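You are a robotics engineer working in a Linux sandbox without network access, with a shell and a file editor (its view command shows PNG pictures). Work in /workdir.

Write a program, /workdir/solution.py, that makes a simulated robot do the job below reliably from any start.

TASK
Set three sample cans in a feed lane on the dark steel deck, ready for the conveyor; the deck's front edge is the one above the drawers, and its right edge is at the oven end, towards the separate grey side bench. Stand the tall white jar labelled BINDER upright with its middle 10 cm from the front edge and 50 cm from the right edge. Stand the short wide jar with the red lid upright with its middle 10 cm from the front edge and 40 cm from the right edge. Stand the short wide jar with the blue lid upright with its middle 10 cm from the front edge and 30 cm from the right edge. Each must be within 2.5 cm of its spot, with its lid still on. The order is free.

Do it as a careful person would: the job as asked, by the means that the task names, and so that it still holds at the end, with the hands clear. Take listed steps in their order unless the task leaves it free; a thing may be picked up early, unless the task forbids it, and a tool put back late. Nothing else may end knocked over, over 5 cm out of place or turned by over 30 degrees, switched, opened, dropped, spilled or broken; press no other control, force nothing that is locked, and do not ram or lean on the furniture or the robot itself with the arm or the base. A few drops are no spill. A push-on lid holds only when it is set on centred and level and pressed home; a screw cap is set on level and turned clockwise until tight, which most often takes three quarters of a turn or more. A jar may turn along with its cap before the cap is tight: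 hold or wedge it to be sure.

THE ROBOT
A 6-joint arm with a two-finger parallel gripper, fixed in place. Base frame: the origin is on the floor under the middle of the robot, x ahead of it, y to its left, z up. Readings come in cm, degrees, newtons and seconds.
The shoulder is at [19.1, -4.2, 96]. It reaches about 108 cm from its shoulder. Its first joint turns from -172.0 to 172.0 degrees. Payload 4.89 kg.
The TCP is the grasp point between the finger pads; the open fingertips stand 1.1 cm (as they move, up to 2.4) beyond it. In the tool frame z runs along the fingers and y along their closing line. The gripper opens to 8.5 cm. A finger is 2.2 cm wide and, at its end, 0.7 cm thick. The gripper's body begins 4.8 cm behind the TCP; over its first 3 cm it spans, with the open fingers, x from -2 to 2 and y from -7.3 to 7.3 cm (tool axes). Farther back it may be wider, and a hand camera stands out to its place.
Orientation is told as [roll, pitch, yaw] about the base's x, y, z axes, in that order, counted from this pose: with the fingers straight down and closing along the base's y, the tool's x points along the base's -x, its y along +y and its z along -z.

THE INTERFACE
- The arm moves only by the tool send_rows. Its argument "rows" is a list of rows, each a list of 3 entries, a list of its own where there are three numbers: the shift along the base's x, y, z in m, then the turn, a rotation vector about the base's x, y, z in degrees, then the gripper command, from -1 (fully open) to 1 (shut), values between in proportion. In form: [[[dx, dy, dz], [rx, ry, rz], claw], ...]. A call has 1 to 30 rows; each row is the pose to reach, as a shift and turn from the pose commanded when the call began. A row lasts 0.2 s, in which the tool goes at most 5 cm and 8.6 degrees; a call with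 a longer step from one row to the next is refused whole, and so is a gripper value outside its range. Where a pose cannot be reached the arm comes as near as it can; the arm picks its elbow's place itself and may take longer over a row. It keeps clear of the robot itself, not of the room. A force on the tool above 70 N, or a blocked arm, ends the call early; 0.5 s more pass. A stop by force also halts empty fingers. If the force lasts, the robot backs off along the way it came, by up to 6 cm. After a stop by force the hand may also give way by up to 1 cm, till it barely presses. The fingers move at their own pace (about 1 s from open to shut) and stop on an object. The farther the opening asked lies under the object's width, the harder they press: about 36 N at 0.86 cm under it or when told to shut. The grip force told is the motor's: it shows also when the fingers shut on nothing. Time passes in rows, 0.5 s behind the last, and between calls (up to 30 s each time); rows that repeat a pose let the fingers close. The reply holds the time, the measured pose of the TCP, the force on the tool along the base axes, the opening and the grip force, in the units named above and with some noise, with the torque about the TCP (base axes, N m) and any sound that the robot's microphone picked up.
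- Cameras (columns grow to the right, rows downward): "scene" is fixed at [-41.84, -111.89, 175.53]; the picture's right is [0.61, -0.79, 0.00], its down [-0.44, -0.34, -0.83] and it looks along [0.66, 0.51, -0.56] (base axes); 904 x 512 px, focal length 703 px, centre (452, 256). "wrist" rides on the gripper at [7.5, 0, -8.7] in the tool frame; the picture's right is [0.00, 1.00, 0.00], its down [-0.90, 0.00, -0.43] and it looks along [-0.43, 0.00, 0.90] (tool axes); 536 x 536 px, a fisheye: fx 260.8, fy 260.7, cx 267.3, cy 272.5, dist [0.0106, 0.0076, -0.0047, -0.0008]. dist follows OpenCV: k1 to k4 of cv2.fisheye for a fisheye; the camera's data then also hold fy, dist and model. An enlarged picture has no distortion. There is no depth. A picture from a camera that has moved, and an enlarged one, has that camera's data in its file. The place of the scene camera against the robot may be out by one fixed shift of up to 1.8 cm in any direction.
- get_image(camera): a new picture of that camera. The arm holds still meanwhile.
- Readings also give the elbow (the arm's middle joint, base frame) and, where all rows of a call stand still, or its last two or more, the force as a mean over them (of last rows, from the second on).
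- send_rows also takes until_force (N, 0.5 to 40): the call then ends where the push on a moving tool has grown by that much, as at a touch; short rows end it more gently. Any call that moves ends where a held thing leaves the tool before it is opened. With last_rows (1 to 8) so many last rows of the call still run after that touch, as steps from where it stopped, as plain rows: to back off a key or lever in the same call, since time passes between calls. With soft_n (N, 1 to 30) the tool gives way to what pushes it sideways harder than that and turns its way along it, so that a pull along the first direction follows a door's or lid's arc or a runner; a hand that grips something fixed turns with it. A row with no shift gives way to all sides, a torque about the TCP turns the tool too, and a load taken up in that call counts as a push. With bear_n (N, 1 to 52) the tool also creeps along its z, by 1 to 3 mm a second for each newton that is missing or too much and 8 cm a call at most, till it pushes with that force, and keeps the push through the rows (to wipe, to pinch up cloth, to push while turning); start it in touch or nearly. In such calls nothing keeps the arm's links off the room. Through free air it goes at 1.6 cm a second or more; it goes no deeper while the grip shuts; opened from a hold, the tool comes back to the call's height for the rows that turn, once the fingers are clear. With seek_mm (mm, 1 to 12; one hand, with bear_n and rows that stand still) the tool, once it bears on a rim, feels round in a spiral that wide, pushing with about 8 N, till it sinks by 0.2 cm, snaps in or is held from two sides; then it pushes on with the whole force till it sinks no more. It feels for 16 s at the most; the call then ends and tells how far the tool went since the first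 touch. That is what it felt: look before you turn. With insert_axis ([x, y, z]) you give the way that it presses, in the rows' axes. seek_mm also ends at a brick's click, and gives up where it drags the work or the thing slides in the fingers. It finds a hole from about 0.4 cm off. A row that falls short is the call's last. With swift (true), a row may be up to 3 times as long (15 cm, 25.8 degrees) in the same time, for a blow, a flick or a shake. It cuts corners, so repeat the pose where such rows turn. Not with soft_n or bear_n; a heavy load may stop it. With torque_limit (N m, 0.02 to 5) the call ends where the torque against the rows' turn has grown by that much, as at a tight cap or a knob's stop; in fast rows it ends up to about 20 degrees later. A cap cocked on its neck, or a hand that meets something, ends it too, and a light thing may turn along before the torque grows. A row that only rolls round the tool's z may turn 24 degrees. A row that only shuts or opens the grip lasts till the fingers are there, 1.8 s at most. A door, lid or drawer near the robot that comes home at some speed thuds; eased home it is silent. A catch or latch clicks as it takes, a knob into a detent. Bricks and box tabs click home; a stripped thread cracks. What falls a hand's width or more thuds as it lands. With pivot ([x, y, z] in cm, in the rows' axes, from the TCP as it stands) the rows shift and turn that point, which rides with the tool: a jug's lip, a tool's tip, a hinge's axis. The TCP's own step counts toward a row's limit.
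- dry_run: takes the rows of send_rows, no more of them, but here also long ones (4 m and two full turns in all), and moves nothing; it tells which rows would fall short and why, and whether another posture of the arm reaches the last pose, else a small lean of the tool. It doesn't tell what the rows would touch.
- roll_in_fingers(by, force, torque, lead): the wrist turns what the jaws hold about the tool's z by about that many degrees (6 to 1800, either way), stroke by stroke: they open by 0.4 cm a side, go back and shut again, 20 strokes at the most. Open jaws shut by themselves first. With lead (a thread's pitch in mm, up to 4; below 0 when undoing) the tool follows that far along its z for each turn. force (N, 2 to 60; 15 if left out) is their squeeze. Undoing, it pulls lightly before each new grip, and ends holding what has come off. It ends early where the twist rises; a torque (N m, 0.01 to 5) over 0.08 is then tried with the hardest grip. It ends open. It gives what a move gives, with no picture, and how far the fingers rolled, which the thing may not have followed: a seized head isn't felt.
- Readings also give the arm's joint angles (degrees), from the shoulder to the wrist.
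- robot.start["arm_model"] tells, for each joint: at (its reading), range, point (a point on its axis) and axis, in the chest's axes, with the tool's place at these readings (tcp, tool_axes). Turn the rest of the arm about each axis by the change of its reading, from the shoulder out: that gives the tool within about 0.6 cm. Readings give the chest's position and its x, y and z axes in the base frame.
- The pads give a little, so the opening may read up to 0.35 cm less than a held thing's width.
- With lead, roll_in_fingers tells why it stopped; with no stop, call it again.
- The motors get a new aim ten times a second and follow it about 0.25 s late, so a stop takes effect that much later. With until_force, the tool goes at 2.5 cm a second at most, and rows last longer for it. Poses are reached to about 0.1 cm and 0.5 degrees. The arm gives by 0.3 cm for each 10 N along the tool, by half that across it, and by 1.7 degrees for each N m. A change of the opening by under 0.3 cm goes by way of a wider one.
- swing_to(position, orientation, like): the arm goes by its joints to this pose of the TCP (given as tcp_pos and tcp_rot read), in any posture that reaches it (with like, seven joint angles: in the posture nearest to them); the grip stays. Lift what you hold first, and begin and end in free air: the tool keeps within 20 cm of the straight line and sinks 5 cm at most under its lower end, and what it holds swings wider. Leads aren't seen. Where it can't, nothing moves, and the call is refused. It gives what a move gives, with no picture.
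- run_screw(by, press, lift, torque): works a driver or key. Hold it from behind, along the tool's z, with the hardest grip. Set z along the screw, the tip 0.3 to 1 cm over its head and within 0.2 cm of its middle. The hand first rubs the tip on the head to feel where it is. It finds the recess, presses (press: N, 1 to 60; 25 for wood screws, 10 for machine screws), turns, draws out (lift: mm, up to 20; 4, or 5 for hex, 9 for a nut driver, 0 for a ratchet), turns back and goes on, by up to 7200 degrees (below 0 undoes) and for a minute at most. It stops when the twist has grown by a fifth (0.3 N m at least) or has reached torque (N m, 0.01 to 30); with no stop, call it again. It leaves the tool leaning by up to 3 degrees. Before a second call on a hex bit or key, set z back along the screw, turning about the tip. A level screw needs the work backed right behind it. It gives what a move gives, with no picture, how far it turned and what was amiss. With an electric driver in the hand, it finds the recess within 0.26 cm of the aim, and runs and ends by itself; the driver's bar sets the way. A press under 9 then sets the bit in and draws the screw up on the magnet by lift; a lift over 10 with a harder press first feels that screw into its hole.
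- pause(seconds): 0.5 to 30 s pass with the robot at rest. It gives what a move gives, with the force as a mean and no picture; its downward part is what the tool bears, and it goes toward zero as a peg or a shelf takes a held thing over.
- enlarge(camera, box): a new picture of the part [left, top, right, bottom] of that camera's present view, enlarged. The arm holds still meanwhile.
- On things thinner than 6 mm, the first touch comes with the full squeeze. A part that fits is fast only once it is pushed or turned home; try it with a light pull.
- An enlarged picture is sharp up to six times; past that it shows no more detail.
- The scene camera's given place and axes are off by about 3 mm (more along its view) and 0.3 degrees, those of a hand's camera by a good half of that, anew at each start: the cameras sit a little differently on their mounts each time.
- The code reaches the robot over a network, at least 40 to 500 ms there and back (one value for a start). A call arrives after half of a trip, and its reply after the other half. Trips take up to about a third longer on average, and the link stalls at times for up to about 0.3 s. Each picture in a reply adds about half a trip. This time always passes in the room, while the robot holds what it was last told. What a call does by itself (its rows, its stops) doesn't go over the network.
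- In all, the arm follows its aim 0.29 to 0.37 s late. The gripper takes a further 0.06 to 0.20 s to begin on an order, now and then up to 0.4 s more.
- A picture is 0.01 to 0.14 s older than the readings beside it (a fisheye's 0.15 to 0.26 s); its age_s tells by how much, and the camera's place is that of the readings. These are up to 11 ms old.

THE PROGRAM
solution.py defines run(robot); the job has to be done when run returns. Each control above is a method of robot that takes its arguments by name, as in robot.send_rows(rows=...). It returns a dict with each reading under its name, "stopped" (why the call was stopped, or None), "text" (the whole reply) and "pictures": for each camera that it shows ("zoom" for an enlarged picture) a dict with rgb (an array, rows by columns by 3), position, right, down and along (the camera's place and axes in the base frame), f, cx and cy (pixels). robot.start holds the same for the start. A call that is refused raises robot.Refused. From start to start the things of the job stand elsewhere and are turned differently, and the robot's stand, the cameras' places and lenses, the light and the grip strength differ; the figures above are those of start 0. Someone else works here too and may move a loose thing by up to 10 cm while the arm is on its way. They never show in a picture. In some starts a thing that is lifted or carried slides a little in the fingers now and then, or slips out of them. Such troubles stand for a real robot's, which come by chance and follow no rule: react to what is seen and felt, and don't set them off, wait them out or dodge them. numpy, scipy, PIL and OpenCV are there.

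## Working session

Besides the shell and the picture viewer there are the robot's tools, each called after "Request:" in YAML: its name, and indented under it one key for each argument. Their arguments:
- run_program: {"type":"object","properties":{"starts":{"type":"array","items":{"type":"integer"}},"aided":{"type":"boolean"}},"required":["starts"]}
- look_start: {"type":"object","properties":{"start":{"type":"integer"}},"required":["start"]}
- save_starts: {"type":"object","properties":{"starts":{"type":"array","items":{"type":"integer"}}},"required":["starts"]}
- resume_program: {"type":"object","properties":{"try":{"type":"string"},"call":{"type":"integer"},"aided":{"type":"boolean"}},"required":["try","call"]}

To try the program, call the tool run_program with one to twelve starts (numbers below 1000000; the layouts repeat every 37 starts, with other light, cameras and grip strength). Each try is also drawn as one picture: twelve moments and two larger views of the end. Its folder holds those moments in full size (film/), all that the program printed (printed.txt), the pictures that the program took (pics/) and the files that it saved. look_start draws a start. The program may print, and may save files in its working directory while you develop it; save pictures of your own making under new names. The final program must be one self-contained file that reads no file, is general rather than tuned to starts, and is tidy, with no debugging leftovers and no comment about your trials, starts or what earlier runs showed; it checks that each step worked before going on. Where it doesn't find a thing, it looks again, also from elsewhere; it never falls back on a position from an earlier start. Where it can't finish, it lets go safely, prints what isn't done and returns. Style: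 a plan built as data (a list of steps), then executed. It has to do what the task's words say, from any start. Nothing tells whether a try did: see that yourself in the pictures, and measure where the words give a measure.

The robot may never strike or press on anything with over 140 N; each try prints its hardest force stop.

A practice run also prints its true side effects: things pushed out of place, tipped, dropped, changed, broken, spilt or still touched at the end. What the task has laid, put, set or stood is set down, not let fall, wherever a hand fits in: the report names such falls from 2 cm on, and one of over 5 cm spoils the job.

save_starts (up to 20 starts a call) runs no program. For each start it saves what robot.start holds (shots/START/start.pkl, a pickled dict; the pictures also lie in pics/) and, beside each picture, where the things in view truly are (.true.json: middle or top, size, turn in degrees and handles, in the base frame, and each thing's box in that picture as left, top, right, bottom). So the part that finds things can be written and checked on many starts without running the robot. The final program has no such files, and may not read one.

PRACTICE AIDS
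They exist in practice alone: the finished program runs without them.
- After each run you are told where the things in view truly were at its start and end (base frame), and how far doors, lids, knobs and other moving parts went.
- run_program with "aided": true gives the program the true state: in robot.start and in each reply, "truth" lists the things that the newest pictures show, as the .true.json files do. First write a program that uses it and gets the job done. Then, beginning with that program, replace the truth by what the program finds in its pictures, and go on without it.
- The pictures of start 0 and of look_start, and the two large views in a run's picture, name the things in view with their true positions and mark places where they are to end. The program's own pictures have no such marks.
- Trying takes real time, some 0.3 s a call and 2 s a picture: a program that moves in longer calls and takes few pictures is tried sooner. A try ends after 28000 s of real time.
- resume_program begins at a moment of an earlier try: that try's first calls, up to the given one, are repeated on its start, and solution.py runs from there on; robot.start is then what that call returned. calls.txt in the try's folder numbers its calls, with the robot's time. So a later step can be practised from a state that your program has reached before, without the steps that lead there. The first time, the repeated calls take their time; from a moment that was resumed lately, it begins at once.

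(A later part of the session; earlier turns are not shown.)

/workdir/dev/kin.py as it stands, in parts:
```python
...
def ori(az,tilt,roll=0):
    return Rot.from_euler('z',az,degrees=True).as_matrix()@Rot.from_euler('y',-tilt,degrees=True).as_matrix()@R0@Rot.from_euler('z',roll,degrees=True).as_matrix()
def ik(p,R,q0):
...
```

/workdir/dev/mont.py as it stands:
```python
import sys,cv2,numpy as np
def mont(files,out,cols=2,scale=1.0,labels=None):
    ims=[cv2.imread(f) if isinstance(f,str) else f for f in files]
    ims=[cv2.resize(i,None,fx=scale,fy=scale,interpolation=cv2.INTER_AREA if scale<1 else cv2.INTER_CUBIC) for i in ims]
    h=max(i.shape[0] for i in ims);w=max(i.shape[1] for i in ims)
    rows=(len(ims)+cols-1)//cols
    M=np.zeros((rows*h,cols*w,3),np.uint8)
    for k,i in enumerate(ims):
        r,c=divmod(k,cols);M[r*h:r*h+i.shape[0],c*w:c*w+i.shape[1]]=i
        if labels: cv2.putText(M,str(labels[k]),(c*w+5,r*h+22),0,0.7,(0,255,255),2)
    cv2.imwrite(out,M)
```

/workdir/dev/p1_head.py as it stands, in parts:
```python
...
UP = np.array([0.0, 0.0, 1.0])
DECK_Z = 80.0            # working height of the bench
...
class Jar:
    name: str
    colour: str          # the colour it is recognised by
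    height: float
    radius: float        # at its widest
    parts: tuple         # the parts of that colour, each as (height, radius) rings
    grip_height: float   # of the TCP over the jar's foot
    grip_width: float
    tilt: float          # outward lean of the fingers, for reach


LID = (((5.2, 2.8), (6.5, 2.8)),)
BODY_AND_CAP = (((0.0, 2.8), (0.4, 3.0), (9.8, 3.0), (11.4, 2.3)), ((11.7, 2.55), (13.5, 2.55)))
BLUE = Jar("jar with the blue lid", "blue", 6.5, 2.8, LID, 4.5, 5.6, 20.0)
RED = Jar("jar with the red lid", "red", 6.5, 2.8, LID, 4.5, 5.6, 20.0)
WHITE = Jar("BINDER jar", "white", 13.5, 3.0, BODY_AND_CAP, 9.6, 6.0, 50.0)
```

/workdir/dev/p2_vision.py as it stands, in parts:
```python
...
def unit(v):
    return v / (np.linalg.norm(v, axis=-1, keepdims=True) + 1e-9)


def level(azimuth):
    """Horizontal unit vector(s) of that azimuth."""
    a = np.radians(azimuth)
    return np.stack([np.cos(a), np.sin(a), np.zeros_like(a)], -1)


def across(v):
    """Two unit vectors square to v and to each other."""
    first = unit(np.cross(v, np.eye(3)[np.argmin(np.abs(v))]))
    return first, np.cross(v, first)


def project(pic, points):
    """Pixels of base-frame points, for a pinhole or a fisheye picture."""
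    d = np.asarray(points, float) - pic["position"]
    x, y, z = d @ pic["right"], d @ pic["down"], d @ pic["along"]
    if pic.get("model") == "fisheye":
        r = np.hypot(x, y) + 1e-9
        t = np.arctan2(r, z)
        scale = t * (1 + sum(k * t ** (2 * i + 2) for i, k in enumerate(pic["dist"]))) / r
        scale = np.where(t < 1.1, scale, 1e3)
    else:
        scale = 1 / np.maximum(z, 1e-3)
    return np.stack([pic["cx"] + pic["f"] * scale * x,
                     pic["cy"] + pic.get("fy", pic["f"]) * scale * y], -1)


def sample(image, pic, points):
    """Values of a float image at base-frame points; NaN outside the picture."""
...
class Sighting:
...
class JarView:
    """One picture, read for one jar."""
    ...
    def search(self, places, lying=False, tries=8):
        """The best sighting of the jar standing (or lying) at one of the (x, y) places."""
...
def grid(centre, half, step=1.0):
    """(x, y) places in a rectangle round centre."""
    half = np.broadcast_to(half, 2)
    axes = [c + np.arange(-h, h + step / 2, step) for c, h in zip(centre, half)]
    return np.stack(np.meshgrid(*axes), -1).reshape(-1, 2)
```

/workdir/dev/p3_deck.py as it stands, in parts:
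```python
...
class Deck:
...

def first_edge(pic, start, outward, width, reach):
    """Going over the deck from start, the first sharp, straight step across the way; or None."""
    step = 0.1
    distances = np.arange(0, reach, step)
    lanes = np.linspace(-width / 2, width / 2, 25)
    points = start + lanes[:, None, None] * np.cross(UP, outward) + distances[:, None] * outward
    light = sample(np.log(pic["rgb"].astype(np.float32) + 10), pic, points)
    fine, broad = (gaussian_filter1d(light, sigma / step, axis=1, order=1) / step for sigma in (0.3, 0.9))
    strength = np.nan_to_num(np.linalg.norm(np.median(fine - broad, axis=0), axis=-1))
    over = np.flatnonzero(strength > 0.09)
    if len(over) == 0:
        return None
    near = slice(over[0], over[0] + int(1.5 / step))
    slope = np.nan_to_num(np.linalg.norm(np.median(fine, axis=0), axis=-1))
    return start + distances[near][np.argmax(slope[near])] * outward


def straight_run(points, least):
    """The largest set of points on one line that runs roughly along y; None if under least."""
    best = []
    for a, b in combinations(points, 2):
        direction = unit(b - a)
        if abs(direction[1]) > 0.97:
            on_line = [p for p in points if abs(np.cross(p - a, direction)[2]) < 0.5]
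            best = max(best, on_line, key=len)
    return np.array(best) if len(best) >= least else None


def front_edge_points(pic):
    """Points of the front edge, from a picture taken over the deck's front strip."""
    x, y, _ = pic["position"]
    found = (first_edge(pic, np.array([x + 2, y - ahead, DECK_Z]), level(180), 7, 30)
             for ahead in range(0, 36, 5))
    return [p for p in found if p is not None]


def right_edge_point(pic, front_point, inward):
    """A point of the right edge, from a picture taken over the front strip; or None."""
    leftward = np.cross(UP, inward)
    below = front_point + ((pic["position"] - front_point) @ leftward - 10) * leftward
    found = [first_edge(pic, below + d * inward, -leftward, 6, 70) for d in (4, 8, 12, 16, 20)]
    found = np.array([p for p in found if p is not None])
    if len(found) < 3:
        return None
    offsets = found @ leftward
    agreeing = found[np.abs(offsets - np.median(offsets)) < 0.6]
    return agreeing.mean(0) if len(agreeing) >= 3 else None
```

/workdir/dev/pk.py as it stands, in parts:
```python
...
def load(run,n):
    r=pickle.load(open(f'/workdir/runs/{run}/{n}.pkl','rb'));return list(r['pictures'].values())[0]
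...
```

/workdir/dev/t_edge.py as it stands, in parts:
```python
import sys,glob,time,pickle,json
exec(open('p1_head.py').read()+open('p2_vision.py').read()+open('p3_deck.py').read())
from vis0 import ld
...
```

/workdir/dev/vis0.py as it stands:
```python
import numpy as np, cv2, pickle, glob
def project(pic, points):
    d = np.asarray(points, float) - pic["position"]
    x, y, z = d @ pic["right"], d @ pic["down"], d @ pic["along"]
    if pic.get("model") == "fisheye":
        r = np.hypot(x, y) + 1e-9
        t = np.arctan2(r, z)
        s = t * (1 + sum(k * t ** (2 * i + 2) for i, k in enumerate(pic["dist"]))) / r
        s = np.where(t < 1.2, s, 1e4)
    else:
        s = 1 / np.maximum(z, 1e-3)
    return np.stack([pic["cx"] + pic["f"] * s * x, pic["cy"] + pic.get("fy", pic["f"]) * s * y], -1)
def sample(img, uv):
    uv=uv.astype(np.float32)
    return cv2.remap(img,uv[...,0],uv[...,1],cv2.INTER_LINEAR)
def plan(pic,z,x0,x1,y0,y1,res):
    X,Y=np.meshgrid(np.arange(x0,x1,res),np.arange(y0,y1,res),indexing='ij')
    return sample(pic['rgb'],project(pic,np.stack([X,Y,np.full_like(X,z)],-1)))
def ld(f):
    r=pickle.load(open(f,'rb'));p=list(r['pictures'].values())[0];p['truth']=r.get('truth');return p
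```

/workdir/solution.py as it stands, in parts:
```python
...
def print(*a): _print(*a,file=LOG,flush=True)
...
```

```bash
cd /workdir/dev; python3 - <<'E'
s=open('p1_head.py').read()
s=s.replace('''    grip_height: float   # of the TCP over the jar's foot
    grip_width: float
    tilt: float          # outward lean of the fingers, for reach
''','''    grips: tuple         # (lean of the fingers, TCP over the foot), the preferred one first
''')
s=s[:s.index('LID = ')]+'''LID = (((5.2, 2.8), (6.5, 2.8)),)
BODY_AND_CAP = (((0.0, 2.8), (0.4, 3.0), (9.8, 3.0), (11.4, 2.3)), ((11.7, 2.55), (13.5, 2.55)))
BLUE = Jar("jar with the blue lid", "blue", 6.5, 2.8, LID, ((20, 4.4), (30, 4.4)))
RED = Jar("jar with the red lid", "red", 6.5, 2.8, LID, ((20, 4.4), (30, 4.4)))
WHITE = Jar("BINDER jar", "white", 13.5, 3.0, BODY_AND_CAP, ((38, 9.9), (50, 9.6), (58, 9.6)))

# Each jar's spot, from the front edge and from the right edge. The farthest comes first,
# so that the leaning hand never has to reach over a jar that already stands in the lane.
SPOTS = {BLUE: (10, 30), RED: (10, 40), WHITE: (10, 50)}

PLAN = [
    ("measure_deck",),
    *[("stand_on_spot", jar) for jar in SPOTS],
    ("check_lane",),
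]


class Trouble(Exception):
    """A step did not work out."""


'''
open('p1_head.py','w').write(s)
s=open('p3_deck.py').read()
a=s.index('def first_edge');b=s.index('def straight_run')
s=s[:a]+'''def first_edge(pic, start, outward, width, reach, blur):
    """Going over the deck from start, the first sharp, straight step across the way; or None."""
    step = blur / 3
    distances = np.arange(0, reach, step)
    lanes = np.linspace(-width / 2, width / 2, 25)
    points = start + lanes[:, None, None] * np.cross(UP, outward) + distances[:, None] * outward
    light = sample(np.log(pic["rgb"].astype(np.float32) + 10), pic, points)
    fine, broad = (gaussian_filter1d(light, sigma, axis=1, order=1) for sigma in (3, 9))
    sharpness = np.nan_to_num(np.linalg.norm(np.median(fine - broad, axis=0), axis=-1))
    over = np.flatnonzero(sharpness > 0.008)
    if len(over) == 0:
        return None
    near = slice(over[0], over[0] + 16)
    slope = np.nan_to_num(np.linalg.norm(np.median(fine, axis=0), axis=-1))
    return start + distances[near][np.argmax(slope[near])] * outward


'''+s[b:]
s=s.replace('level(180), 7, 30)','level(180), 7, 30, 0.3)')
a=s.index('def right_edge_point')
s=s[:a]+'''def right_edge_point(pic, start, inward, reach):
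    """A point of the right edge, going along the deck from a start on its front edge; or None."""
    rightward = np.cross(inward, UP)
    found = [first_edge(pic, start + d * inward, rightward, 4, reach, 0.15) for d in (4, 6.5, 9, 11.5, 14)]
    found = np.array([p for p in found if p is not None])
    if len(found) < 3:
        return None
    offsets = found @ rightward
    agreeing = found[np.abs(offsets - np.median(offsets)) < 0.6]
    return agreeing.mean(0) if len(agreeing) >= 3 else None


'''
open('p3_deck.py','w').write(s)
E
cat > p4_arm.py <<'E'
# ---------------------------------------------------------------- the arm

FINGERS_DOWN = np.diag([-1.0, 1.0, -1.0])
FULL_OPENING = 8.5
TRAVEL_Z = DECK_Z + 24   # the empty hand is over everything loose from here up


@dataclass
class Pose:
    """A hand pose with a level closing line: the fingers lean from straight down towards azimuth."""
    position: np.ndarray
    azimuth: float
    lean: float

    @property
    def axes(self):
        turn = Rotation.from_euler("yz", [-self.lean, self.azimuth], degrees=True)
        return turn.as_matrix() @ FINGERS_DOWN

    def shifted(self, shift):
        return Pose(self.position + shift, self.azimuth, self.lean)

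    def backed(self, distance):
        return self.shifted(-distance * self.axes[:, 2])

    def at_height(self, z):
        return self.shifted((z - self.position[2]) * UP)

    def as_array(self):
        return np.r_[self.position, self.azimuth, self.lean]


class Arm:
    def __init__(self, robot):
        self.robot = robot
        self.reading = robot.start
        self.claw = -1.0
        model = robot.start["arm_model"]
        base, shoulder, _, elbow, wrist1, wrist2, wrist3 = np.array(model["point"], float)
        hinge, _, _, _, wrist2_axis, wrist3_axis = np.array(model["axis"], float)[1:]
        self.base = base + robot.start["chest position"]
        self.side_offset = (wrist2 - base) @ hinge
        self.span = sum(np.linalg.norm(np.cross(link, hinge)) for link in (elbow - shoulder, wrist1 - elbow))
        self.wrist_offset = abs((wrist3 - wrist2) @ wrist2_axis)
        self.hand_length = abs((model["tcp"] - wrist2) @ wrist3_axis)

    @property
    def position(self):
        return np.array(self.reading["tcp_pos"], float)

    @property
    def axes(self):
        return Rotation.from_euler("xyz", self.reading["tcp_rot"], degrees=True).as_matrix() @ FINGERS_DOWN

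    @property
    def pose(self):
        closing, fingers = self.axes[:, 1], self.axes[:, 2]
        radial = self.bearing(self.position)
        azimuth = radial + wrap(np.degrees(np.arctan2(-closing[0], closing[1])) - radial)
        return Pose(self.position, azimuth, np.degrees(np.arctan2(fingers @ level(azimuth), -fingers[2])))

    @property
    def opening(self):
        return self.reading["gripper_width"]

    def bearing(self, point):
        """The azimuth of a point, seen from the arm's first axis."""
        return np.degrees(np.arctan2(point[1] - self.base[1], point[0] - self.base[0]))

    def reaches(self, *poses):
        for pose in poses:
            fingers = pose.axes[:, 2]
            wrist = pose.position - self.hand_length * fingers - self.base
            radius = np.hypot(*wrist[:2])
            if radius < 24:
                return False
            heading = np.degrees(np.arctan2(wrist[1], wrist[0]) - np.arcsin(self.side_offset / radius))
            hinge = level(heading + 90)
            forearm_end = wrist - self.wrist_offset * unit(np.cross(fingers, hinge))
            if np.linalg.norm(np.cross(forearm_end, hinge)) > self.span - 0.25:
                return False
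            if abs(wrap(pose.azimuth - heading)) > 165:
                return False
        return True

    def move(self, *poses, speed=20.0, touch=None):
        """Go through the poses, easing in and out; False if the move was stopped."""
        knots = np.array([p.as_array() for p in (self.pose, *poses)])
        legs = np.diff(knots, axis=0)
        rows = np.maximum(np.linalg.norm(legs[:, :3], axis=1) / (0.2 * speed),
                          np.linalg.norm(legs[:, 3:], axis=1) / 7)
        marks = np.r_[0, np.cumsum(rows + 1e-6)]
        count = int(np.ceil(marks[-1])) + (0 if touch else 2)
        pace = np.ones(count) if touch else np.minimum(np.minimum(np.arange(count), np.arange(count)[::-1]) + 1, 3)
        progress = np.cumsum(pace) / pace.sum() * marks[-1]
        track = np.array([np.interp(progress, marks, column) for column in knots.T]).T
        track = [Pose(row[:3], row[3], row[4]) for row in track]
        options = {"until_force": touch} if touch else {}
        for part in np.array_split(np.arange(count), -(-count // 30)):
            self.reading = self.robot.send_rows(rows=[self.row(track[i]) for i in part], **options)
            if self.reading["stopped"]:
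                return False
        return True

    def row(self, pose):
        turn = Rotation.from_matrix(pose.axes @ self.axes.T).as_rotvec(degrees=True)
        return [((pose.position - self.position) / 100).tolist(), turn.tolist(), self.claw]

    def travel(self, pose):
        """Take the empty hand up, over and down to a pose."""
        here = self.pose
        way = []
        if np.linalg.norm(pose.position[:2] - here.position[:2]) > 4 or abs(pose.azimuth - here.azimuth) > 15:
            way = [self.raised(p) for p in (here, pose) if p.position[2] < TRAVEL_Z]
        if not self.move(*way, pose):
            raise Trouble(f"the arm was stopped on its way: {self.reading['stopped']}")

    def raised(self, pose):
        """The pose at travelling height, drawn in as far as the arm's reach asks."""
        for back in range(0, 21, 2):
            high = pose.at_height(TRAVEL_Z).shifted(-back * level(self.bearing(pose.position)))
            if self.reaches(high):
                break
        return high

    def set_opening(self, width):
        self.claw = float(np.clip(1 - 2 * width / FULL_OPENING, -1, 1))
        self.reading = self.robot.send_rows(rows=[[[0, 0, 0], [0, 0, 0], self.claw]] * 3)

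    def picture(self, camera="wrist"):
        return self.robot.get_image(camera=camera)["pictures"][camera]

    def close_up(self, camera, pic, points):
        """An enlarged picture of the part of pic that shows these points."""
        height, width = pic["rgb"].shape[:2]
        uv = np.clip(project(pic, points), 0, [width, height])
        size = np.clip(np.ptp(uv, axis=0).max() + 16, 90, height)
        corner = np.clip((uv.min(0) + uv.max(0) - size) / 2, 0, [width - size, height - size])
        box = [int(v) for v in (*corner, *(corner + size))]
        return self.robot.enlarge(camera=camera, box=box)["pictures"]["zoom"]


def wrap(angle):
    return (angle + 180) % 360 - 180


E
cat > p5_task.py <<'E'
# ---------------------------------------------------------------- room for the hand

def hand_points(opening):
    """Points on the outside of the fingers and the hand camera, in the tool frame."""
    flanks = ((1.6, 0.7), (0.0, 0.9), (-1.5, 1.3), (-3.0, 2.6), (-4.8, 3.1), (-6.5, 3.1))
    fingers = [(x, side * (opening / 2 + out + margin), z)
               for z, out in flanks for x in (-1.2, 0, 1.2) for side in (-1, 1) for margin in (-0.4, 0.4)]
    camera = [(x, y, z) for x, z in ((6, -8), (8, -8.5), (10, -9.5)) for y in (-2, 0, 2)]
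    return np.array(fingers + camera)


def clutter_map(pic, jar, seen):
    """1 where the picture shows something other than bare deck or this jar."""
    rgb = cv2.GaussianBlur(pic["rgb"].astype(np.float32), (0, 0), 1.0)
    light = np.log(rgb.max(-1) + 10)
    around = grid(seen.middle[:2], 12)
    deck = np.nanpercentile(sample(light, pic, np.c_[around, np.full(len(around), DECK_Z)]), 40)
    edges = np.hypot(*np.gradient(light)) > 0.05
    clutter = cv2.dilate((edges | (np.abs(light - deck) > 0.45)).astype(np.uint8), np.ones((3, 3), np.uint8))
    a = np.linspace(0, 2 * np.pi, 24, endpoint=False)
    ring = (jar.radius + 0.7) * np.c_[np.cos(a), np.sin(a)] @ np.array(across(seen.axis))
    solid = np.vstack([seen.middle + end * (jar.height / 2 + 0.4) * seen.axis + ring for end in (-1, 1)])
    cv2.fillConvexPoly(clutter, cv2.convexHull(project(pic, solid).round().astype(np.int32)), 0)
    return cv2.GaussianBlur(clutter.astype(np.float32), (0, 0), 1.5)


# ---------------------------------------------------------------- the job

SURE = 0.55              # match score from which a sighting counts
ON_SPOT = 1.3            # a jar seen farther than this from its spot is set again
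FINGER_GAP = 0.9         # between each open finger and the jar
CARRY_HEIGHT = 10.0      # of a jar's foot, over everything that stands on the deck
STANDOFF = 10.0          # from where the hand closes in on a jar
ATTEMPTS = 6


class Job:
    def __init__(self, robot):
        self.arm = Arm(robot)
        self.deck = None
        self.known = {}          # the latest sighting of each jar
        self.held = None
        self.done = set()

    # -- the deck

    def measure_deck(self):
        """Find the front edge, then the right edge; each must agree between two viewpoints."""
        front = self.find_front_edge()
        right = []
        for inside, y, z, azimuth, lean in ((10, -62, 32, -88, 20), (8, -80, 40, -88, 25), (14, -72, 44, -95, 25),
                                            (4, -78, 34, -80, 25), (12, -84, 28, -90, 25)):
            self.arm.travel(Pose(np.array([front[:, 0].mean() + inside, y, DECK_Z + z]), azimuth, lean))
            pic = self.arm.picture()
            run = straight_run([*front, *front_edge_points(pic)], len(front) + 3)
            if run is None:
                continue
            front = run
            slope, x0 = np.polyfit(front[:, 1], front[:, 0], 1)
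            inward = unit(np.array([1, -slope, 0]))
            near, far = (np.array([x0 + slope * v, v, DECK_Z]) for v in pic["position"][1] - np.array([22, 80]))
            zoom = self.arm.close_up("wrist", pic, [near, far, near + 17 * inward, far + 17 * inward])
            point = right_edge_point(zoom, near, inward, np.linalg.norm(far - near))
            if point is None:
                continue
            for earlier in right:
                if abs(np.cross(inward, point - earlier)[2]) < 1.0:
                    point = (2 * point + earlier) / 3
                    self.deck = Deck(point - ((point - near) @ inward) * inward, inward)
                    return
            right.append(point)
        raise Trouble("the deck's right edge was not found")

    def find_front_edge(self):
        for x, y in ((42, -30), (48, -22), (36, -42)):
            self.arm.travel(Pose(np.array([x, y, DECK_Z + 32]), -45, 0))
            run = straight_run(front_edge_points(self.arm.picture()), 5)
            if run is not None:
                return run
        raise Trouble("the deck's front edge was not found")

    def spot(self, jar):
        return self.deck.point(*SPOTS[jar])

    # -- looking for jars

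    def viewpoint(self, from_front, from_right, height, turn, lean):
        position = self.deck.point(from_front, from_right, height)
        return Pose(position, self.arm.bearing(position) + turn, lean)

    def lane_view(self, turn=55):
        return self.viewpoint(4, 53, 25, turn, 12)

    def viewpoints(self, jar):
        """Poses that between them show the deck, the likeliest for this jar first."""
        front = [self.viewpoint(21, 82, 28, -5, 8), self.lane_view(), self.viewpoint(22, 62, 30, -10, 10)]
        back = [self.viewpoint(56, 122, 33, 0, 36), self.viewpoint(56, 102, 33, 0, 36),
                self.viewpoint(56, 136, 33, 5, 36), self.viewpoint(36, 112, 34, 0, 5)]
        return back + front if jar is WHITE else front + back

    def sight(self, jar, pic, places):
        """The jar as the picture shows it at one of the places; None if it is not there."""
        view = JarView(pic, jar)
        seen = view.search(places)
        if seen.score < 0.7:
            seen = max(seen, view.search(places, lying=True), key=lambda s: s.score)
        return seen if seen.score >= SURE else None

    def look_closely(self, jar, seen):
        """Look at the jar from nearby and above; gives the new sighting and the picture."""
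        azimuth = self.arm.bearing(seen.middle)
        for lean, back in ((0, -4), (10, 0), (20, 4), (30, 8), (40, 12), (45, 16), (50, 20)):
            pose = Pose(seen.middle - back * level(azimuth), azimuth, lean).at_height(TRAVEL_Z + 2)
            if self.arm.reaches(pose):
                break
        self.arm.travel(pose)
        pic = self.arm.picture()
        return self.sight(jar, pic, grid(seen.middle[:2], 14)), pic

    def hints(self, jar):
        """Rough sightings of the jar: the latest one, then new ones from one viewpoint after another."""
        if jar in self.known:
            yield self.known.pop(jar)
        places = self.deck.places((2, 112), (4, 165))
        for pose in self.viewpoints(jar):
            self.arm.travel(pose)
            yield self.sight(jar, self.arm.picture(), places)
        yield self.sight(jar, self.arm.picture("scene"), places)

    def find(self, jar):
        for hint in self.hints(jar):
            if hint is not None:
                seen, pic = self.look_closely(jar, hint)
                if seen is not None:
                    self.known[jar] = seen
                    return seen, pic
        raise Trouble(f"the {jar.name} was not found")

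    # -- choosing how to hold a jar

    def crowding(self, jar, pose):
        """How deep the open hand at this pose comes into the room of the other jars."""
        points = pose.position + hand_points(2 * (jar.radius + FINGER_GAP)) @ pose.axes.T
        depth = 0.0
        for other, seen in self.known.items():
            if other is not jar:
                along = (points - seen.middle) @ seen.axis
                aside = np.linalg.norm(np.cross(points - seen.middle, seen.axis), axis=1)
                gap = np.maximum(np.abs(along) - other.height / 2, aside - other.radius)
                depth = max(depth, 1.0 - gap.min())
        return depth

    def grip_poses(self, jar, foot, grips):
        """Reachable hand poses at a jar that stands on foot, each with a cost for its awkwardness."""
        for rank, (lean, height) in enumerate(grips):
            for turn in range(-90, 91, 5):
                pose = Pose(foot + height * UP, self.arm.bearing(foot) + turn, lean)
                if self.arm.reaches(pose, pose.shifted(3.5 * UP)):
                    yield pose, (turn / 45) ** 2 + 0.5 * rank + 20 * self.crowding(jar, pose)

    def choose_grip(self, jar, seen, pic, blocked):
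        """The grip that keeps the fingers clearest of what the picture shows round the jar."""
        clutter = clutter_map(pic, jar, seen)
        outline = hand_points(2 * (jar.radius + FINGER_GAP))
        options = []
        for pose, cost in self.grip_poses(jar, seen.middle - jar.height / 2 * UP, jar.grips):
            points = pose.position + outline @ pose.axes.T
            lowness = np.minimum(np.exp((pose.position[2] - points[:, 2]) / 4), 1)
            cost += np.nan_to_num(sample(clutter, pic, points), nan=0.3) @ lowness
            cost += 30 * sum(abs(pose.azimuth - azimuth) < 12 for azimuth in blocked)
            options.append((cost, pose))
        if not options:
            raise Trouble(f"the {jar.name} is out of reach")
        return min(options, key=lambda option: option[0])[1]

    # -- picking and placing

    def holding(self, jar):
        return abs(self.arm.opening - 2 * jar.radius + 0.2) < 1.0

    def close_in(self, jar, grip, blocked):
        """Bring the open fingers round the jar, looking again on the way; None if it has moved."""
        self.arm.travel(grip.backed(STANDOFF))
        self.arm.set_opening(2 * (jar.radius + FINGER_GAP))
        for back in (6.0, 0.0):
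            seen = self.sight(jar, self.arm.picture(), grid(grip.position[:2], 4))
            if seen is None or not seen.upright:
                return None
            self.known[jar] = seen
            shift = (seen.middle - grip.position) * [1, 1, 0]
            if np.linalg.norm(shift) > 1.5:
                return None
            grip = grip.shifted(shift)
            way = [grip.backed(back)] if back else [grip.backed(5.5), grip]
            if not self.arm.move(*way, speed=2.5 if back == 0 else 8, touch=None if back else 6):
                blocked.append(grip.azimuth)
                return None
        return grip

    def withdraw(self):
        """Back the open hand off along its fingers."""
        here = self.arm.pose
        if here.position[2] < TRAVEL_Z - 4:
            self.arm.move(here.backed(STANDOFF), speed=10)

    def pick(self, jar, seen, pic, blocked):
        """Take the jar; gives the grip, or None with the hand empty and clear."""
        grip = self.close_in(jar, self.choose_grip(jar, seen, pic, blocked), blocked)
        if grip is not None:
            self.arm.set_opening(0)
            if self.holding(jar):
                self.held = jar
                return grip
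            self.arm.set_opening(FULL_OPENING)
        self.withdraw()
        return None

    def carry(self, jar, grip, target):
        """Carry the jar from grip to just over target; False if it was lost on the way."""
        top = grip.position[2] + CARRY_HEIGHT
        lifted = grip.shifted(3 * UP)
        way = [lifted.shifted(-5 * level(grip.azimuth) * (jar is WHITE)).at_height(top)]
        if (grip.position - self.deck.corner) @ self.deck.inward > 45:
            way.append(self.viewpoint(28, 88, top - DECK_Z, 0, grip.lean))
        way += [target.at_height(top), target.shifted(3.5 * UP)]
        return (self.arm.move(lifted, speed=6) and self.holding(jar)
                and self.arm.move(*way, speed=15) and self.holding(jar))

    def set_down(self, jar, target):
        """Lower the jar until the deck bears it, then let go; False if it never touched."""
        touched = not self.arm.move(target.shifted(-1.5 * UP), speed=1.5, touch=4)
        self.let_go(jar)
        return touched

    def let_go(self, jar):
        self.arm.set_opening(2 * (jar.radius + FINGER_GAP) + 0.4)
        self.held = None
        self.withdraw()

    def is_on_spot(self, jar, seen):
        return (seen is not None and seen.upright
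                and np.linalg.norm((seen.middle - self.spot(jar))[:2]) < ON_SPOT)

    def inspect_lane(self, jars):
        """Look at the lane and note which of these jars stand on their spots."""
        self.done -= set(jars)
        for turn in (55, 30, 80):
            self.arm.travel(self.lane_view(turn))
            pic = self.arm.picture()
            for jar in jars:
                seen = self.sight(jar, pic, grid(self.spot(jar)[:2], 14))
                if seen is not None:
                    self.known[jar] = seen
                    jars = [other for other in jars if other is not jar]
                    if self.is_on_spot(jar, seen):
                        self.done.add(jar)
            if not jars:
                return

    def stand_on_spot(self, jar):
        blocked = []
        for _ in range(ATTEMPTS):
            seen, pic = self.find(jar)
            if self.is_on_spot(jar, seen):
                self.done.add(jar)
                return
            if not seen.upright:
                raise Trouble(f"the {jar.name} lies on its side")
            grip = self.pick(jar, seen, pic, blocked)
            if grip is None:
                continue
            held_as = [(grip.lean, grip.position[2] - DECK_Z)]
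            target = min(self.grip_poses(jar, self.spot(jar), held_as), key=lambda option: option[1])[0]
            if not self.carry(jar, grip, target):
                self.known[jar] = Sighting(self.arm.position * [1, 1, 0] + DECK_Z * UP, UP, 0)
                self.let_go(jar)
                continue
            self.set_down(jar, target)
            self.known[jar] = Sighting(self.spot(jar) + jar.height / 2 * UP, UP, 0)
            self.inspect_lane([jar])
            if jar in self.done:
                return
        raise Trouble(f"the {jar.name} could not be stood on its spot")

    def check_lane(self):
        """See that all jars still stand on their spots, and put right any that do not."""
        for _ in range(3):
            self.inspect_lane(list(SPOTS))
            astray = [jar for jar in SPOTS if jar not in self.done]
            if not astray:
                return
            for jar in astray:
                self.stand_on_spot(jar)
        raise Trouble("the jars do not stay on their spots")


def run(robot):
    job = Job(robot)
    for step, *arguments in PLAN:
        try:
            getattr(job, step)(*arguments)
        except (Trouble, robot.Refused) as trouble:
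            print(f"{step}: {trouble}")
            if job.deck is None:
                break
    for jar in SPOTS:
        print(f"The {jar.name} {'stands' if jar in job.done else 'does NOT stand'} on its spot.")
E
cat > p9_dev.py <<'E'


# ---- development logging
import pickle as _pk
_LOG = open("log.txt", "w")
np.set_printoptions(precision=2, suppress=True, linewidth=200)
def _log(*a): print(*a, file=_LOG, flush=True)
_N = [0]
class _Spy:
    def __init__(s, r): s._r = r; s.start = r.start; s.Refused = r.Refused
    def __getattr__(s, n):
        f = getattr(s._r, n)
        def call(**k):
            r = f(**k); _N[0] += 1
            if "pictures" in r and r["pictures"]:
                _pk.dump(r, open("%03d.pkl" % _N[0], "wb"))
                _log(_N[0], n, k, [(t["name"][:4], t["centre"], t["tilt"]) for t in r.get("truth", []) if t["name"].endswith(" jar")])
            elif "tcp_pos" in r:
                _log(_N[0], n, len(k.get("rows", [])), "t", r["clock"], r["tcp_pos"], r["tcp_rot"], "F", r["wrist_force"], "w", r["gripper_width"], r["gripper_force"], r["stopped"] or "", [l for l in r["text"].split("\n") if "sound" in l or "heard" in l] or "")
                if r["stopped"] and "as much as was asked" not in r["stopped"]: print("STOP", _N[0], r["tcp_pos"], r["stopped"][:90])
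            return r
        return call
def _trace(cls, name, show=False):
    f = getattr(cls, name)
    def g(self, *a, **k):
        r = f(self, *a, **k)
        _log("   ", name, a[0].colour if a and isinstance(a[0], Jar) else "", "->", r[0] if isinstance(r, tuple) else r)
        if show and not r: print("!", name, a[0].colour, "call", _N[0])
        return r
    setattr(cls, name, g)
for _n in ("sight", "choose_grip"): _trace(Job, _n)
for _n in ("pick", "carry", "set_down"): _trace(Job, _n, True)
_md = Job.measure_deck
def _m(self):
    _md(self); _log("DECK", self.deck); print("deck", self.deck.corner[:2], "yaw %.2f" % np.degrees(self.deck.inward[1]))
Job.measure_deck = _m
_run = run
def run(robot): _run(_Spy(robot))
E
cat > mk.sh <<'E'
#!/bin/bash
cd /workdir/dev
if [ "$1" = final ]; then cat p1_head.py p2_vision.py p3_deck.py p4_arm.py p5_task.py > ../solution.py
else cat p1_head.py p2_vision.py p3_deck.py p4_arm.py p5_task.py p9_dev.py $1 > ../solution.py; fi
python3 -m py_compile ../solution.py && rm -rf ../__pycache__
E
chmod +x mk.sh; ./mk.sh
cat > t3.py <<'E'
import pickle,types
exec(''.join(open(f).read() for f in ('p1_head.py','p2_vision.py','p3_deck.py','p4_arm.py','p5_task.py')))
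import kin
for s in (0,9):
    a=Arm(types.SimpleNamespace(start=pickle.load(open(f'../shots/{s}/start.pkl','rb'))));print(a.base,a.side_offset,a.span,a.wrist_offset,a.hand_length,a.pose)
rng=np.random.default_rng(0);bad=0;n=0
for k in range(120):
    r=rng.uniform(85,108);th=rng.uniform(-80,30);p=np.array([6,0,0])+r*level(th)+[0,0,rng.uniform(84,110)]
    P=Pose(p,th+rng.uniform(-40,40),rng.uniform(0,55))
    assert np.allclose(P.axes,kin.ori(P.azimuth,P.lean))
    q,e=kin.ik(p,P.axes,[th,40,0,60,100,90,0]);n+=e<.02
    if (e<.02)!=a.reaches(P): print('diff',a.reaches(P),round(e,2),q.round())
print(n)
E
python3 t3.py
```

```text
[ 5.99  0.   96.  ] 13.39879 81.7036104861561 9.993215999999997 24.200000000000003 Pose(position=array([  4.04, -50.25, 108.5 ]), azimuth=np.float64(1.4210854715202004e-14), lean=np.float64(0.0))
[ 6.  0. 96.] 13.397928 81.70416883675696 10.009842 24.21 Pose(position=array([ 30.85, -37.46, 107.61]), azimuth=np.float64(0.0), lean=np.float64(0.0))
64
```

Request:
run_program:
  starts: [55,46,61,48]
  aided: true

```text
start 55: the program ran to its end; ended at 362 s after 135 calls; force stops 0; side effects: none; picture: runs/009_start55/film.png
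truly, at the start (base frame, cm): binder jar middle [108.9, 10.5, 86.6], turned 167.0 degrees; front deck strip top [34.0, -30.0, 80.0], turned -90.0 degrees; iron ore jar middle [51.5, -27.0, 83.1], turned -90.0 degrees; limestone jar middle [51.5, -35.5, 83.1], turned -90.0 degrees; jar lid middle [51.5, -27.0, 85.9], turned -90.0 degrees; vial cap middle [50.1, -17.8, 86.5], turned -90.0 degrees; vial cap middle [50.1, -13.6, 86.5], turned -90.0 degrees; jar lid middle [51.5, -35.5, 85.9], turned -90.0 degrees; rejected sample vial middle [50.1, -17.8, 83.5], turned -90.0 degrees; bench scale tare button middle [61.9, -28.5, 81.9], slid to -0.0 (shut 0.0, open 0.2); vial cap middle [50.1, -9.4, 86.5], turned -90.0 degrees; dosed sample vial middle [50.1, -13.6, 83.5], turned -90.0 degrees; blank vial middle [54.3, -9.4, 83.5], turned -90.0 degrees; small vial rack middle [52.2, -11.5, 82.1], turned -90.0 degrees; vial cap middle [50.1, -5.2, 86.5], turned -90.0 degrees; bench scale middle [70.5, -23.0, 80.9], turned -90.0 degrees
truly, at the end (base frame, cm): binder jar middle [108.9, 10.5, 86.6], turned 167.0 degrees; front deck strip top [34.0, -30.0, 80.0], turned -90.0 degrees; iron ore jar middle [30.7, -72.3, 83.1], turned 160.0 degrees; limestone jar middle [30.9, -82.5, 83.1], turned -66.0 degrees; jar cap middle [108.9, 10.5, 92.6], turned 167.0 degrees; steel sample cup middle [123.6, 7.7, 97.8], turned -90.0 degrees; reject tub middle [118.3, 8.9, 85.6], turned -90.0 degrees; steel sample cup middle [73.5, -7.5, 82.0], turned -90.0 degrees; steel sample cup middle [65.0, -7.0, 82.0], turned -90.0 degrees; emergency stop button middle [61.0, 3.0, 87.4], slid to 0.0 (shut 0.0, open 0.8); bench scale middle [70.5, -23.0, 80.9], turned -90.0 degrees
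truly, parts that move: bench scale tare button slides from 0 (shut) to 2 (open) mm: -0 at the start, -0 to -0 on the way, -0 at the end; oven door turns from 0 (shut) to 110 (open) degrees: 0 at the start, 0 to 0 on the way, 0 at the end; oven temperature dial turns from 0 (shut) to 270 (open) degrees: 0 at the start, 0 to 0 on the way, 0 at the end; oven switch turns from 0 (shut) to 60 (open) degrees: 0 at the start, 0 to 0 on the way, 0 at the end; cup drawer slides from 0 (shut) to 400 (open) mm: 0 at the start, 0 to 0 on the way, 0 at the end; flux cupboard door turns from 0 (shut) to 110 (open) degrees: 0 at the start, 0 to 0 on the way, 0 at the end; emergency stop button slides from 0 (shut) to 8 (open) mm: 0 at the start, 0 to 0 on the way, 0 at the end; grams dial turns from 0 (shut) to 100 (open) degrees: 0 at the start, 0 to 0 on the way, 0 at the end
deck [  20.93 -112.53] yaw 0.14
! pick white call 61
! pick white call 67
! pick white call 73
! pick white call 79
! pick white call 85
! pick white call 91
stand_on_spot: the BINDER jar could not be stood on its spot
! pick white call 105
! pick white call 111
! pick white call 117
! pick white call 123
! pick white call 129
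! pick white call 135
check_lane: the BINDER jar could not be stood on its spot
The jar with the blue lid stands on its spot.
The jar with the red lid stands on its spot.
The BINDER jar does NOT stand on its spot.

start 46: the program ran to its end; ended at 261 s after 93 calls; force stops 0; side effects: none; picture: runs/009_start46/film.png
truly, at the start (base frame, cm): binder jar middle [112.3, -8.5, 86.6], turned -179.0 degrees; front deck strip top [34.0, -30.0, 80.0], turned -90.0 degrees; iron ore jar middle [51.5, -33.2, 83.1], turned -90.0 degrees; limestone jar middle [51.5, -41.7, 83.1], turned -90.0 degrees; vial cap middle [50.1, -11.4, 86.5], turned -90.0 degrees; emergency stop button middle [61.0, 3.0, 87.4], slid to 0.0 (shut 0.0, open 0.8); vial cap middle [50.1, -15.6, 86.5], turned -90.0 degrees; blank vial middle [54.3, -11.4, 83.5], turned -90.0 degrees; vial cap middle [50.1, -19.8, 86.5], turned -90.0 degrees; steel sample cup middle [65.0, -13.2, 82.0], turned -90.0 degrees; blank vial middle [54.3, -15.6, 83.5], turned -90.0 degrees; vial cap middle [50.1, -24.0, 86.5], turned -90.0 degrees; steel sample cup middle [73.5, -13.7, 82.0], turned -90.0 degrees; rear mixer button middle [52.9, 2.6, 85.6], slid to -0.0 (shut 0.0, open 0.4); small vial rack middle [52.2, -17.7, 82.1], turned -90.0 degrees; dosed sample vial middle [50.1, -19.8, 83.5], turned -90.0 degrees
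truly, at the end (base frame, cm): binder jar middle [31.0, -63.1, 86.6], turned 102.0 degrees; iron ore jar middle [31.0, -73.0, 83.1], turned 161.0 degrees; limestone jar middle [30.9, -82.9, 83.1], turned -61.0 degrees; jar cap middle [31.0, -63.1, 92.6], turned 102.0 degrees; jar lid middle [31.0, -73.0, 85.9], turned 161.0 degrees; jar lid middle [30.9, -82.9, 85.9], turned -61.0 degrees; oven door middle [63.6, -77.1, 114.4], turned to 0.0 degrees (shut 0.0, open 110.0); oven switch middle [64.1, -94.3, 108.3], turned to 0.0 degrees (shut 0.0, open 60.0); sponge middle [53.0, -59.2, 81.6]; oven temperature dial middle [64.1, -94.3, 114.9], turned to 0.0 degrees (shut 0.0, open 270.0); sample spoon middle [55.0, -50.7, 80.7], turned 0.0 degrees
truly, parts that move: emergency stop button slides from 0 (shut) to 8 (open) mm: 0 at the start, 0 to 0 on the way, 0 at the end; rear mixer button slides from 0 (shut) to 4 (open) mm: -0 at the start, -0 to -0 on the way, -0 at the end; bench scale tare button slides from 0 (shut) to 2 (open) mm: -0 at the start, -0 to -0 on the way, -0 at the end; oven door turns from 0 (shut) to 110 (open) degrees: 0 at the start, 0 to 0 on the way, 0 at the end; oven temperature dial turns from 0 (shut) to 270 (open) degrees: 0 at the start, 0 to 0 on the way, 0 at the end; oven switch turns from 0 (shut) to 60 (open) degrees: 0 at the start, 0 to 0 on the way, 0 at the end; flux cupboard door turns from 0 (shut) to 110 (open) degrees: 0 at the start, 0 to 0 on the way, 0 at the end; cup drawer slides from 0 (shut) to 400 (open) mm: 0 at the start, 0 to 0 on the way, 0 at the end
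deck [  20.94 -112.96] yaw -0.00
check_lane: the jars do not stay on their spots
The jar with the blue lid stands on its spot.
The jar with the red lid stands on its spot.
The BINDER jar stands on its spot.

start 61: the program ran to its end; ended at 377 s after 147 calls; force stops 0; side effects: none; picture: runs/009_start61/film.png
truly, at the start (base frame, cm): binder jar middle [104.5, -9.7, 86.6], turned 104.0 degrees; front deck strip top [34.0, -35.0, 80.0], turned -90.0 degrees; iron ore jar middle [51.5, -38.5, 83.1], turned -90.0 degrees; limestone jar middle [51.5, -47.0, 83.1], turned -90.0 degrees; vial cap middle [50.1, -25.1, 86.5], turned -90.0 degrees; vial cap middle [50.1, -29.3, 86.5], turned -90.0 degrees; vial cap middle [50.1, -20.9, 86.5], turned -90.0 degrees; vial cap middle [50.1, -16.7, 86.5], turned -90.0 degrees; dosed sample vial middle [50.1, -25.1, 83.5], turned -90.0 degrees; rejected sample vial middle [50.1, -29.3, 83.5], turned -90.0 degrees; jar lid middle [51.5, -38.5, 85.9], turned -90.0 degrees; sample vial middle [50.1, -20.9, 83.5], turned -90.0 degrees; sample vial middle [50.1, -16.7, 83.5], turned -90.0 degrees; small vial rack middle [52.2, -23.0, 82.1], turned -90.0 degrees; blank vial middle [54.3, -20.9, 83.5], turned -90.0 degrees; blank vial middle [54.3, -16.7, 83.5], turned -90.0 degrees
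truly, at the end (base frame, cm): binder jar middle [30.9, -67.7, 86.6], turned 4.0 degrees; iron ore jar middle [31.0, -77.8, 83.1], turned 158.0 degrees; limestone jar middle [30.9, -88.0, 83.1], turned -63.0 degrees; jar cap middle [30.9, -67.7, 92.6], turned 4.0 degrees; jar lid middle [31.0, -77.8, 85.9], turned 158.0 degrees; jar lid middle [30.9, -88.0, 85.9], turned -63.0 degrees; oven door middle [63.6, -82.1, 114.4], turned to 0.0 degrees (shut 0.0, open 110.0); sponge middle [53.0, -64.5, 81.6]; oven switch middle [64.1, -99.3, 108.3], turned to 0.0 degrees (shut 0.0, open 60.0); oven temperature dial middle [64.1, -99.3, 114.9], turned to 0.0 degrees (shut 0.0, open 270.0); sample spoon middle [55.0, -56.0, 80.7], turned 0.0 degrees
truly, parts that move: oven door turns from 0 (shut) to 110 (open) degrees: 0 at the start, 0 to 0 on the way, 0 at the end; oven temperature dial turns from 0 (shut) to 270 (open) degrees: 0 at the start, 0 to 0 on the way, 0 at the end; oven switch turns from 0 (shut) to 60 (open) degrees: 0 at the start, 0 to 0 on the way, 0 at the end; bench scale tare button slides from 0 (shut) to 2 (open) mm: -0 at the start, -0 to -0 on the way, -0 at the end; cup drawer slides from 0 (shut) to 400 (open) mm: 0 at the start, 0 to 0 on the way, 0 at the end; flux cupboard door turns from 0 (shut) to 110 (open) degrees: 0 at the start, 0 to 0 on the way, 0 at the end; emergency stop button slides from 0 (shut) to 8 (open) mm: 0 at the start, 0 to 0 on the way, 0 at the end; grams dial turns from 0 (shut) to 100 (open) degrees: 0 at the start, 0 to 0 on the way, 0 at the end
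deck [  20.87 -117.57] yaw 0.01
stand_on_spot: the jar with the red lid was not found
check_lane: the jar with the red lid was not found
The jar with the blue lid stands on its spot.
The jar with the red lid does NOT stand on its spot.
The BINDER jar stands on its spot.

start 48: the program ran to its end; ended at 236 s after 93 calls; force stops 0; side effects: none; picture: runs/009_start48/film.png
truly, at the start (base frame, cm): binder jar middle [85.3, 13.2, 86.6], turned 127.0 degrees; front deck strip top [34.0, -25.0, 80.0], turned -90.0 degrees; iron ore jar middle [51.5, -25.8, 83.1], turned -90.0 degrees; limestone jar middle [51.5, -34.3, 83.1], turned -90.0 degrees
truly, at the end (base frame, cm): binder jar middle [31.2, -57.6, 86.6], turned 35.0 degrees; iron ore jar middle [31.0, -67.4, 83.1], turned 160.0 degrees; limestone jar middle [31.0, -77.6, 83.1], turned -61.0 degrees; jar cap middle [31.2, -57.6, 92.6], turned 35.0 degrees; jar lid middle [31.0, -67.4, 85.9], turned 160.0 degrees; jar lid middle [31.0, -77.6, 85.9], turned -61.0 degrees; oven door middle [63.6, -72.1, 114.4], turned to 0.0 degrees (shut 0.0, open 110.0); oven switch middle [64.1, -89.2, 108.3], turned to 0.0 degrees (shut 0.0, open 60.0); sponge middle [53.0, -51.8, 81.6]
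truly, parts that move: bench scale tare button slides from 0 (shut) to 2 (open) mm: -0 at the start, -0 to -0 on the way, -0 at the end; oven door turns from 0 (shut) to 110 (open) degrees: 0 at the start, 0 to 0 on the way, 0 at the end; oven temperature dial turns from 0 (shut) to 270 (open) degrees: 0 at the start, 0 to 0 on the way, 0 at the end; oven switch turns from 0 (shut) to 60 (open) degrees: 0 at the start, 0 to 0 on the way, 0 at the end; cup drawer slides from 0 (shut) to 400 (open) mm: 0 at the start, 0 to 0 on the way, 0 at the end; flux cupboard door turns from 0 (shut) to 110 (open) degrees: 0 at the start, 0 to 0 on the way, 0 at the end; emergency stop button slides from 0 (shut) to 8 (open) mm: 0 at the start, 0 to 0 on the way, 0 at the end; grams dial turns from 0 (shut) to 100 (open) degrees: 0 at the start, 0 to 0 on the way, 0 at the end
deck [  20.98 -107.61] yaw -0.05
check_lane: the jars do not stay on their spots
The jar with the blue lid stands on its spot.
The jar with the red lid stands on its spot.
The BINDER jar stands on its spot.
```

```bash
cd /workdir/runs; sed -n 1,200p 009_start55/log.txt | grep -E "choose_grip|sight|get_image" | sed -E 's/np.float64//g; s/array//g; s/get_image.*//; s/Sighting|position=|middle=|axis=//g' | head -50 | tr '\n' ' ' | tr -s ' ' | cut -c1-2600; echo; echo; grep -E "sight red|get_image" 009_start61/log.txt | sed -E 's/np.float64//g; s/array//g; s/get_image.*//; s/Sighting|position=|middle=|axis=//g' | head -40| tr '\n' ' ' | tr -s ' ' | cut -c1-1500
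```

```text
2 4 7 10 sight blue -> (([ 51.45, -35.4 , 83.25]), ([0., 0., 1.]), score=0.788539445400238) 12 sight blue -> (([ 51.35, -35.35, 83.25]), ([0., 0., 1.]), score=0.7047403275966644) choose_grip blue -> Pose(([ 51.35, -35.35, 84.4 ]), azimuth=(-97.95470647927658), lean=20) 15 sight blue -> (([ 51.4 , -35.4 , 83.25]), ([0., 0., 1.]), score=0.7663521812407957) 17 sight blue -> (([ 51.45, -35.45, 83.25]), ([0., 0., 1.]), score=0.7708442077953539) 26 sight blue -> (([ 30.76, -82.56, 83.25]), ([0., 0., 1.]), score=0.6528670452522868) 28 sight red -> (([ 51.47, -26.75, 83.25]), ([0., 0., 1.]), score=0.7379322052001953) 30 sight red -> (([ 51.37, -26.85, 83.25]), ([0., 0., 1.]), score=0.6825316667556762) choose_grip red -> Pose(([ 51.37, -26.85, 84.4 ]), azimuth=(39.36925302515485), lean=20) 33 sight red -> (([ 51.57, -26.9 , 83.25]), ([0., 0., 1.]), score=0.6236672222614288) 35 sight red -> (([ 51.57, -26.9 , 83.25]), ([0., 0., 1.]), score=0.6520363688468933) 44 sight red -> None 46 sight red -> None 48 sight red -> None 50 sight red -> (([ 30.54, -71.96, 83.25]), ([0., 0., 1.]), score=0.6469231713882578) 52 sight white -> (([108.74, 10.48, 86.75]), ([0., 0., 1.]), score=0.9820249616732326) 54 sight white -> (([108.79, 10.48, 86.75]), ([0., 0., 1.]), score=0.9903417435685937) choose_grip white -> Pose(([108.79, 10.48, 89.9 ]), azimuth=(30.819552918162827), lean=38) 57 sight white -> (([108.79, 10.48, 86.75]), ([0., 0., 1.]), score=0.8463020761209642) 59 sight white -> (([108.89, 10.58, 86.75]), ([0., 0., 1.]), score=0.7421137408693745) 63 sight white -> (([108.74, 10.53, 86.75]), ([0., 0., 1.]), score=0.9829631380252807) choose_grip white -> Pose(([108.74, 10.53, 89.6 ]), azimuth=(45.84996559841661), lean=50) 66 sight white -> None 69 sight white -> (([108.74, 10.53,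 86.75]), ([0., 0., 1.]), score=0.9887298491461081) choose_grip white -> Pose(([108.74, 10.53, 89.6 ]), azimuth=(45.84996559841661), lean=50) 72 sight white -> None 


2 4 7 10 12 15 17 26 28 sight red -> (([ 51.31, -38.27, 83.25]), ([0., 0., 1.]), score=0.7858814477920533) 30 sight red -> (([ 51.41, -38.37, 83.25]), ([0., 0., 1.]), score=0.7565615236759186) 33 sight red -> (([ 51.41, -38.52, 83.25]), ([0., 0., 1.]), score=0.7573893070220947) 35 sight red -> (([ 51.36, -38.62, 83.25]), ([0., 0., 1.]), score=0.7999627709388732) 44 sight red -> None 46 sight red -> None 48 sight red -> None 50 sight red -> None 52 sight red -> (([ 30.97, -77.47, 83.25]), ([0., 0., 1.]), score=0.7465885049523365) 54 sight red -> None 56 sight red -> None 58 sight red -> (([ 30.77, -77.57, 83.25]), ([0., 0., 1.]), score=0.7711064321717117) 60 sight red -> None 62 sight red -> None 64 sight red -> None 66 sight red -> None 
```

```bash
cd /workdir/dev; sed -n '/^57 /,/^63 /p' ../runs/009_start55/log.txt | grep send_rows | cut -c1-200; cat > show.py <<'E'
import sys
exec(''.join(open('/workdir/dev/'+f).read() for f in ('p1_head.py','p2_vision.py','p3_deck.py','p4_arm.py','p5_task.py')))
from vis0 import ld
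from mont import mont
import glob
def L(run,n): return ld(f'/workdir/runs/{run}/{n:03d}.pkl')
def B(p): return p['rgb'][...,::-1].copy()
def tru(p,n): return np.array([x for x in p['truth'] if x['name'].startswith(n) and x['name'].endswith(' jar')][0]['centre'])
E
python3 - <<'E'
exec(open('show.py').read())
ims=[];lab=[]
for run,n,jar,nm in (('009_start55',12,BLUE,'lime'),('009_start55',30,RED,'iron'),('009_start55',54,WHITE,'bind')):
    p=L(run,n);m=tru(p,nm);c=clutter_map(p,jar,Sighting(m+[0,0,.15],UP,1));im=B(p);im[...,2]=np.clip(im[...,2]+c*120,0,255);ims.append(im);lab.append(n)
for run,n in (('009_start55',59),('009_start55',66),('009_start61',44),('009_start61',54),('009_start61',5)):
    ims.append(B(L(run,n)));lab.append(n)
mont(ims,'v.png',4,.85,lab)
E
```

```text
58 send_rows 5 t 143.1 [105.64, 8.53, 94.49] [-0.1, -38.1, 31.1] F [0.6, 0.4, 1.1] w 7.78 0.1  
60 send_rows 13 t 145.7 [106.16, 8.92, 94.24] [-0.4, -38.1, 31.3] F [-0.7, 1.2, 2.0] w 7.78 0.1 stopped in row 4: the force on the tool changed by as much as was asked; the commanded pose now lies on 
61 send_rows 8 t 148.2 [100.7, 5.65, 101.93] [0.2, -37.9, 30.9] F [0.3, -0.1, -0.1] w 7.78 0.1  
62 send_rows 7 t 150.5 [100.96, 9.82, 106.03] [0.1, -29.9, 5.6] F [0.5, -0.3, -0.3] w 7.78 0.1  
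```

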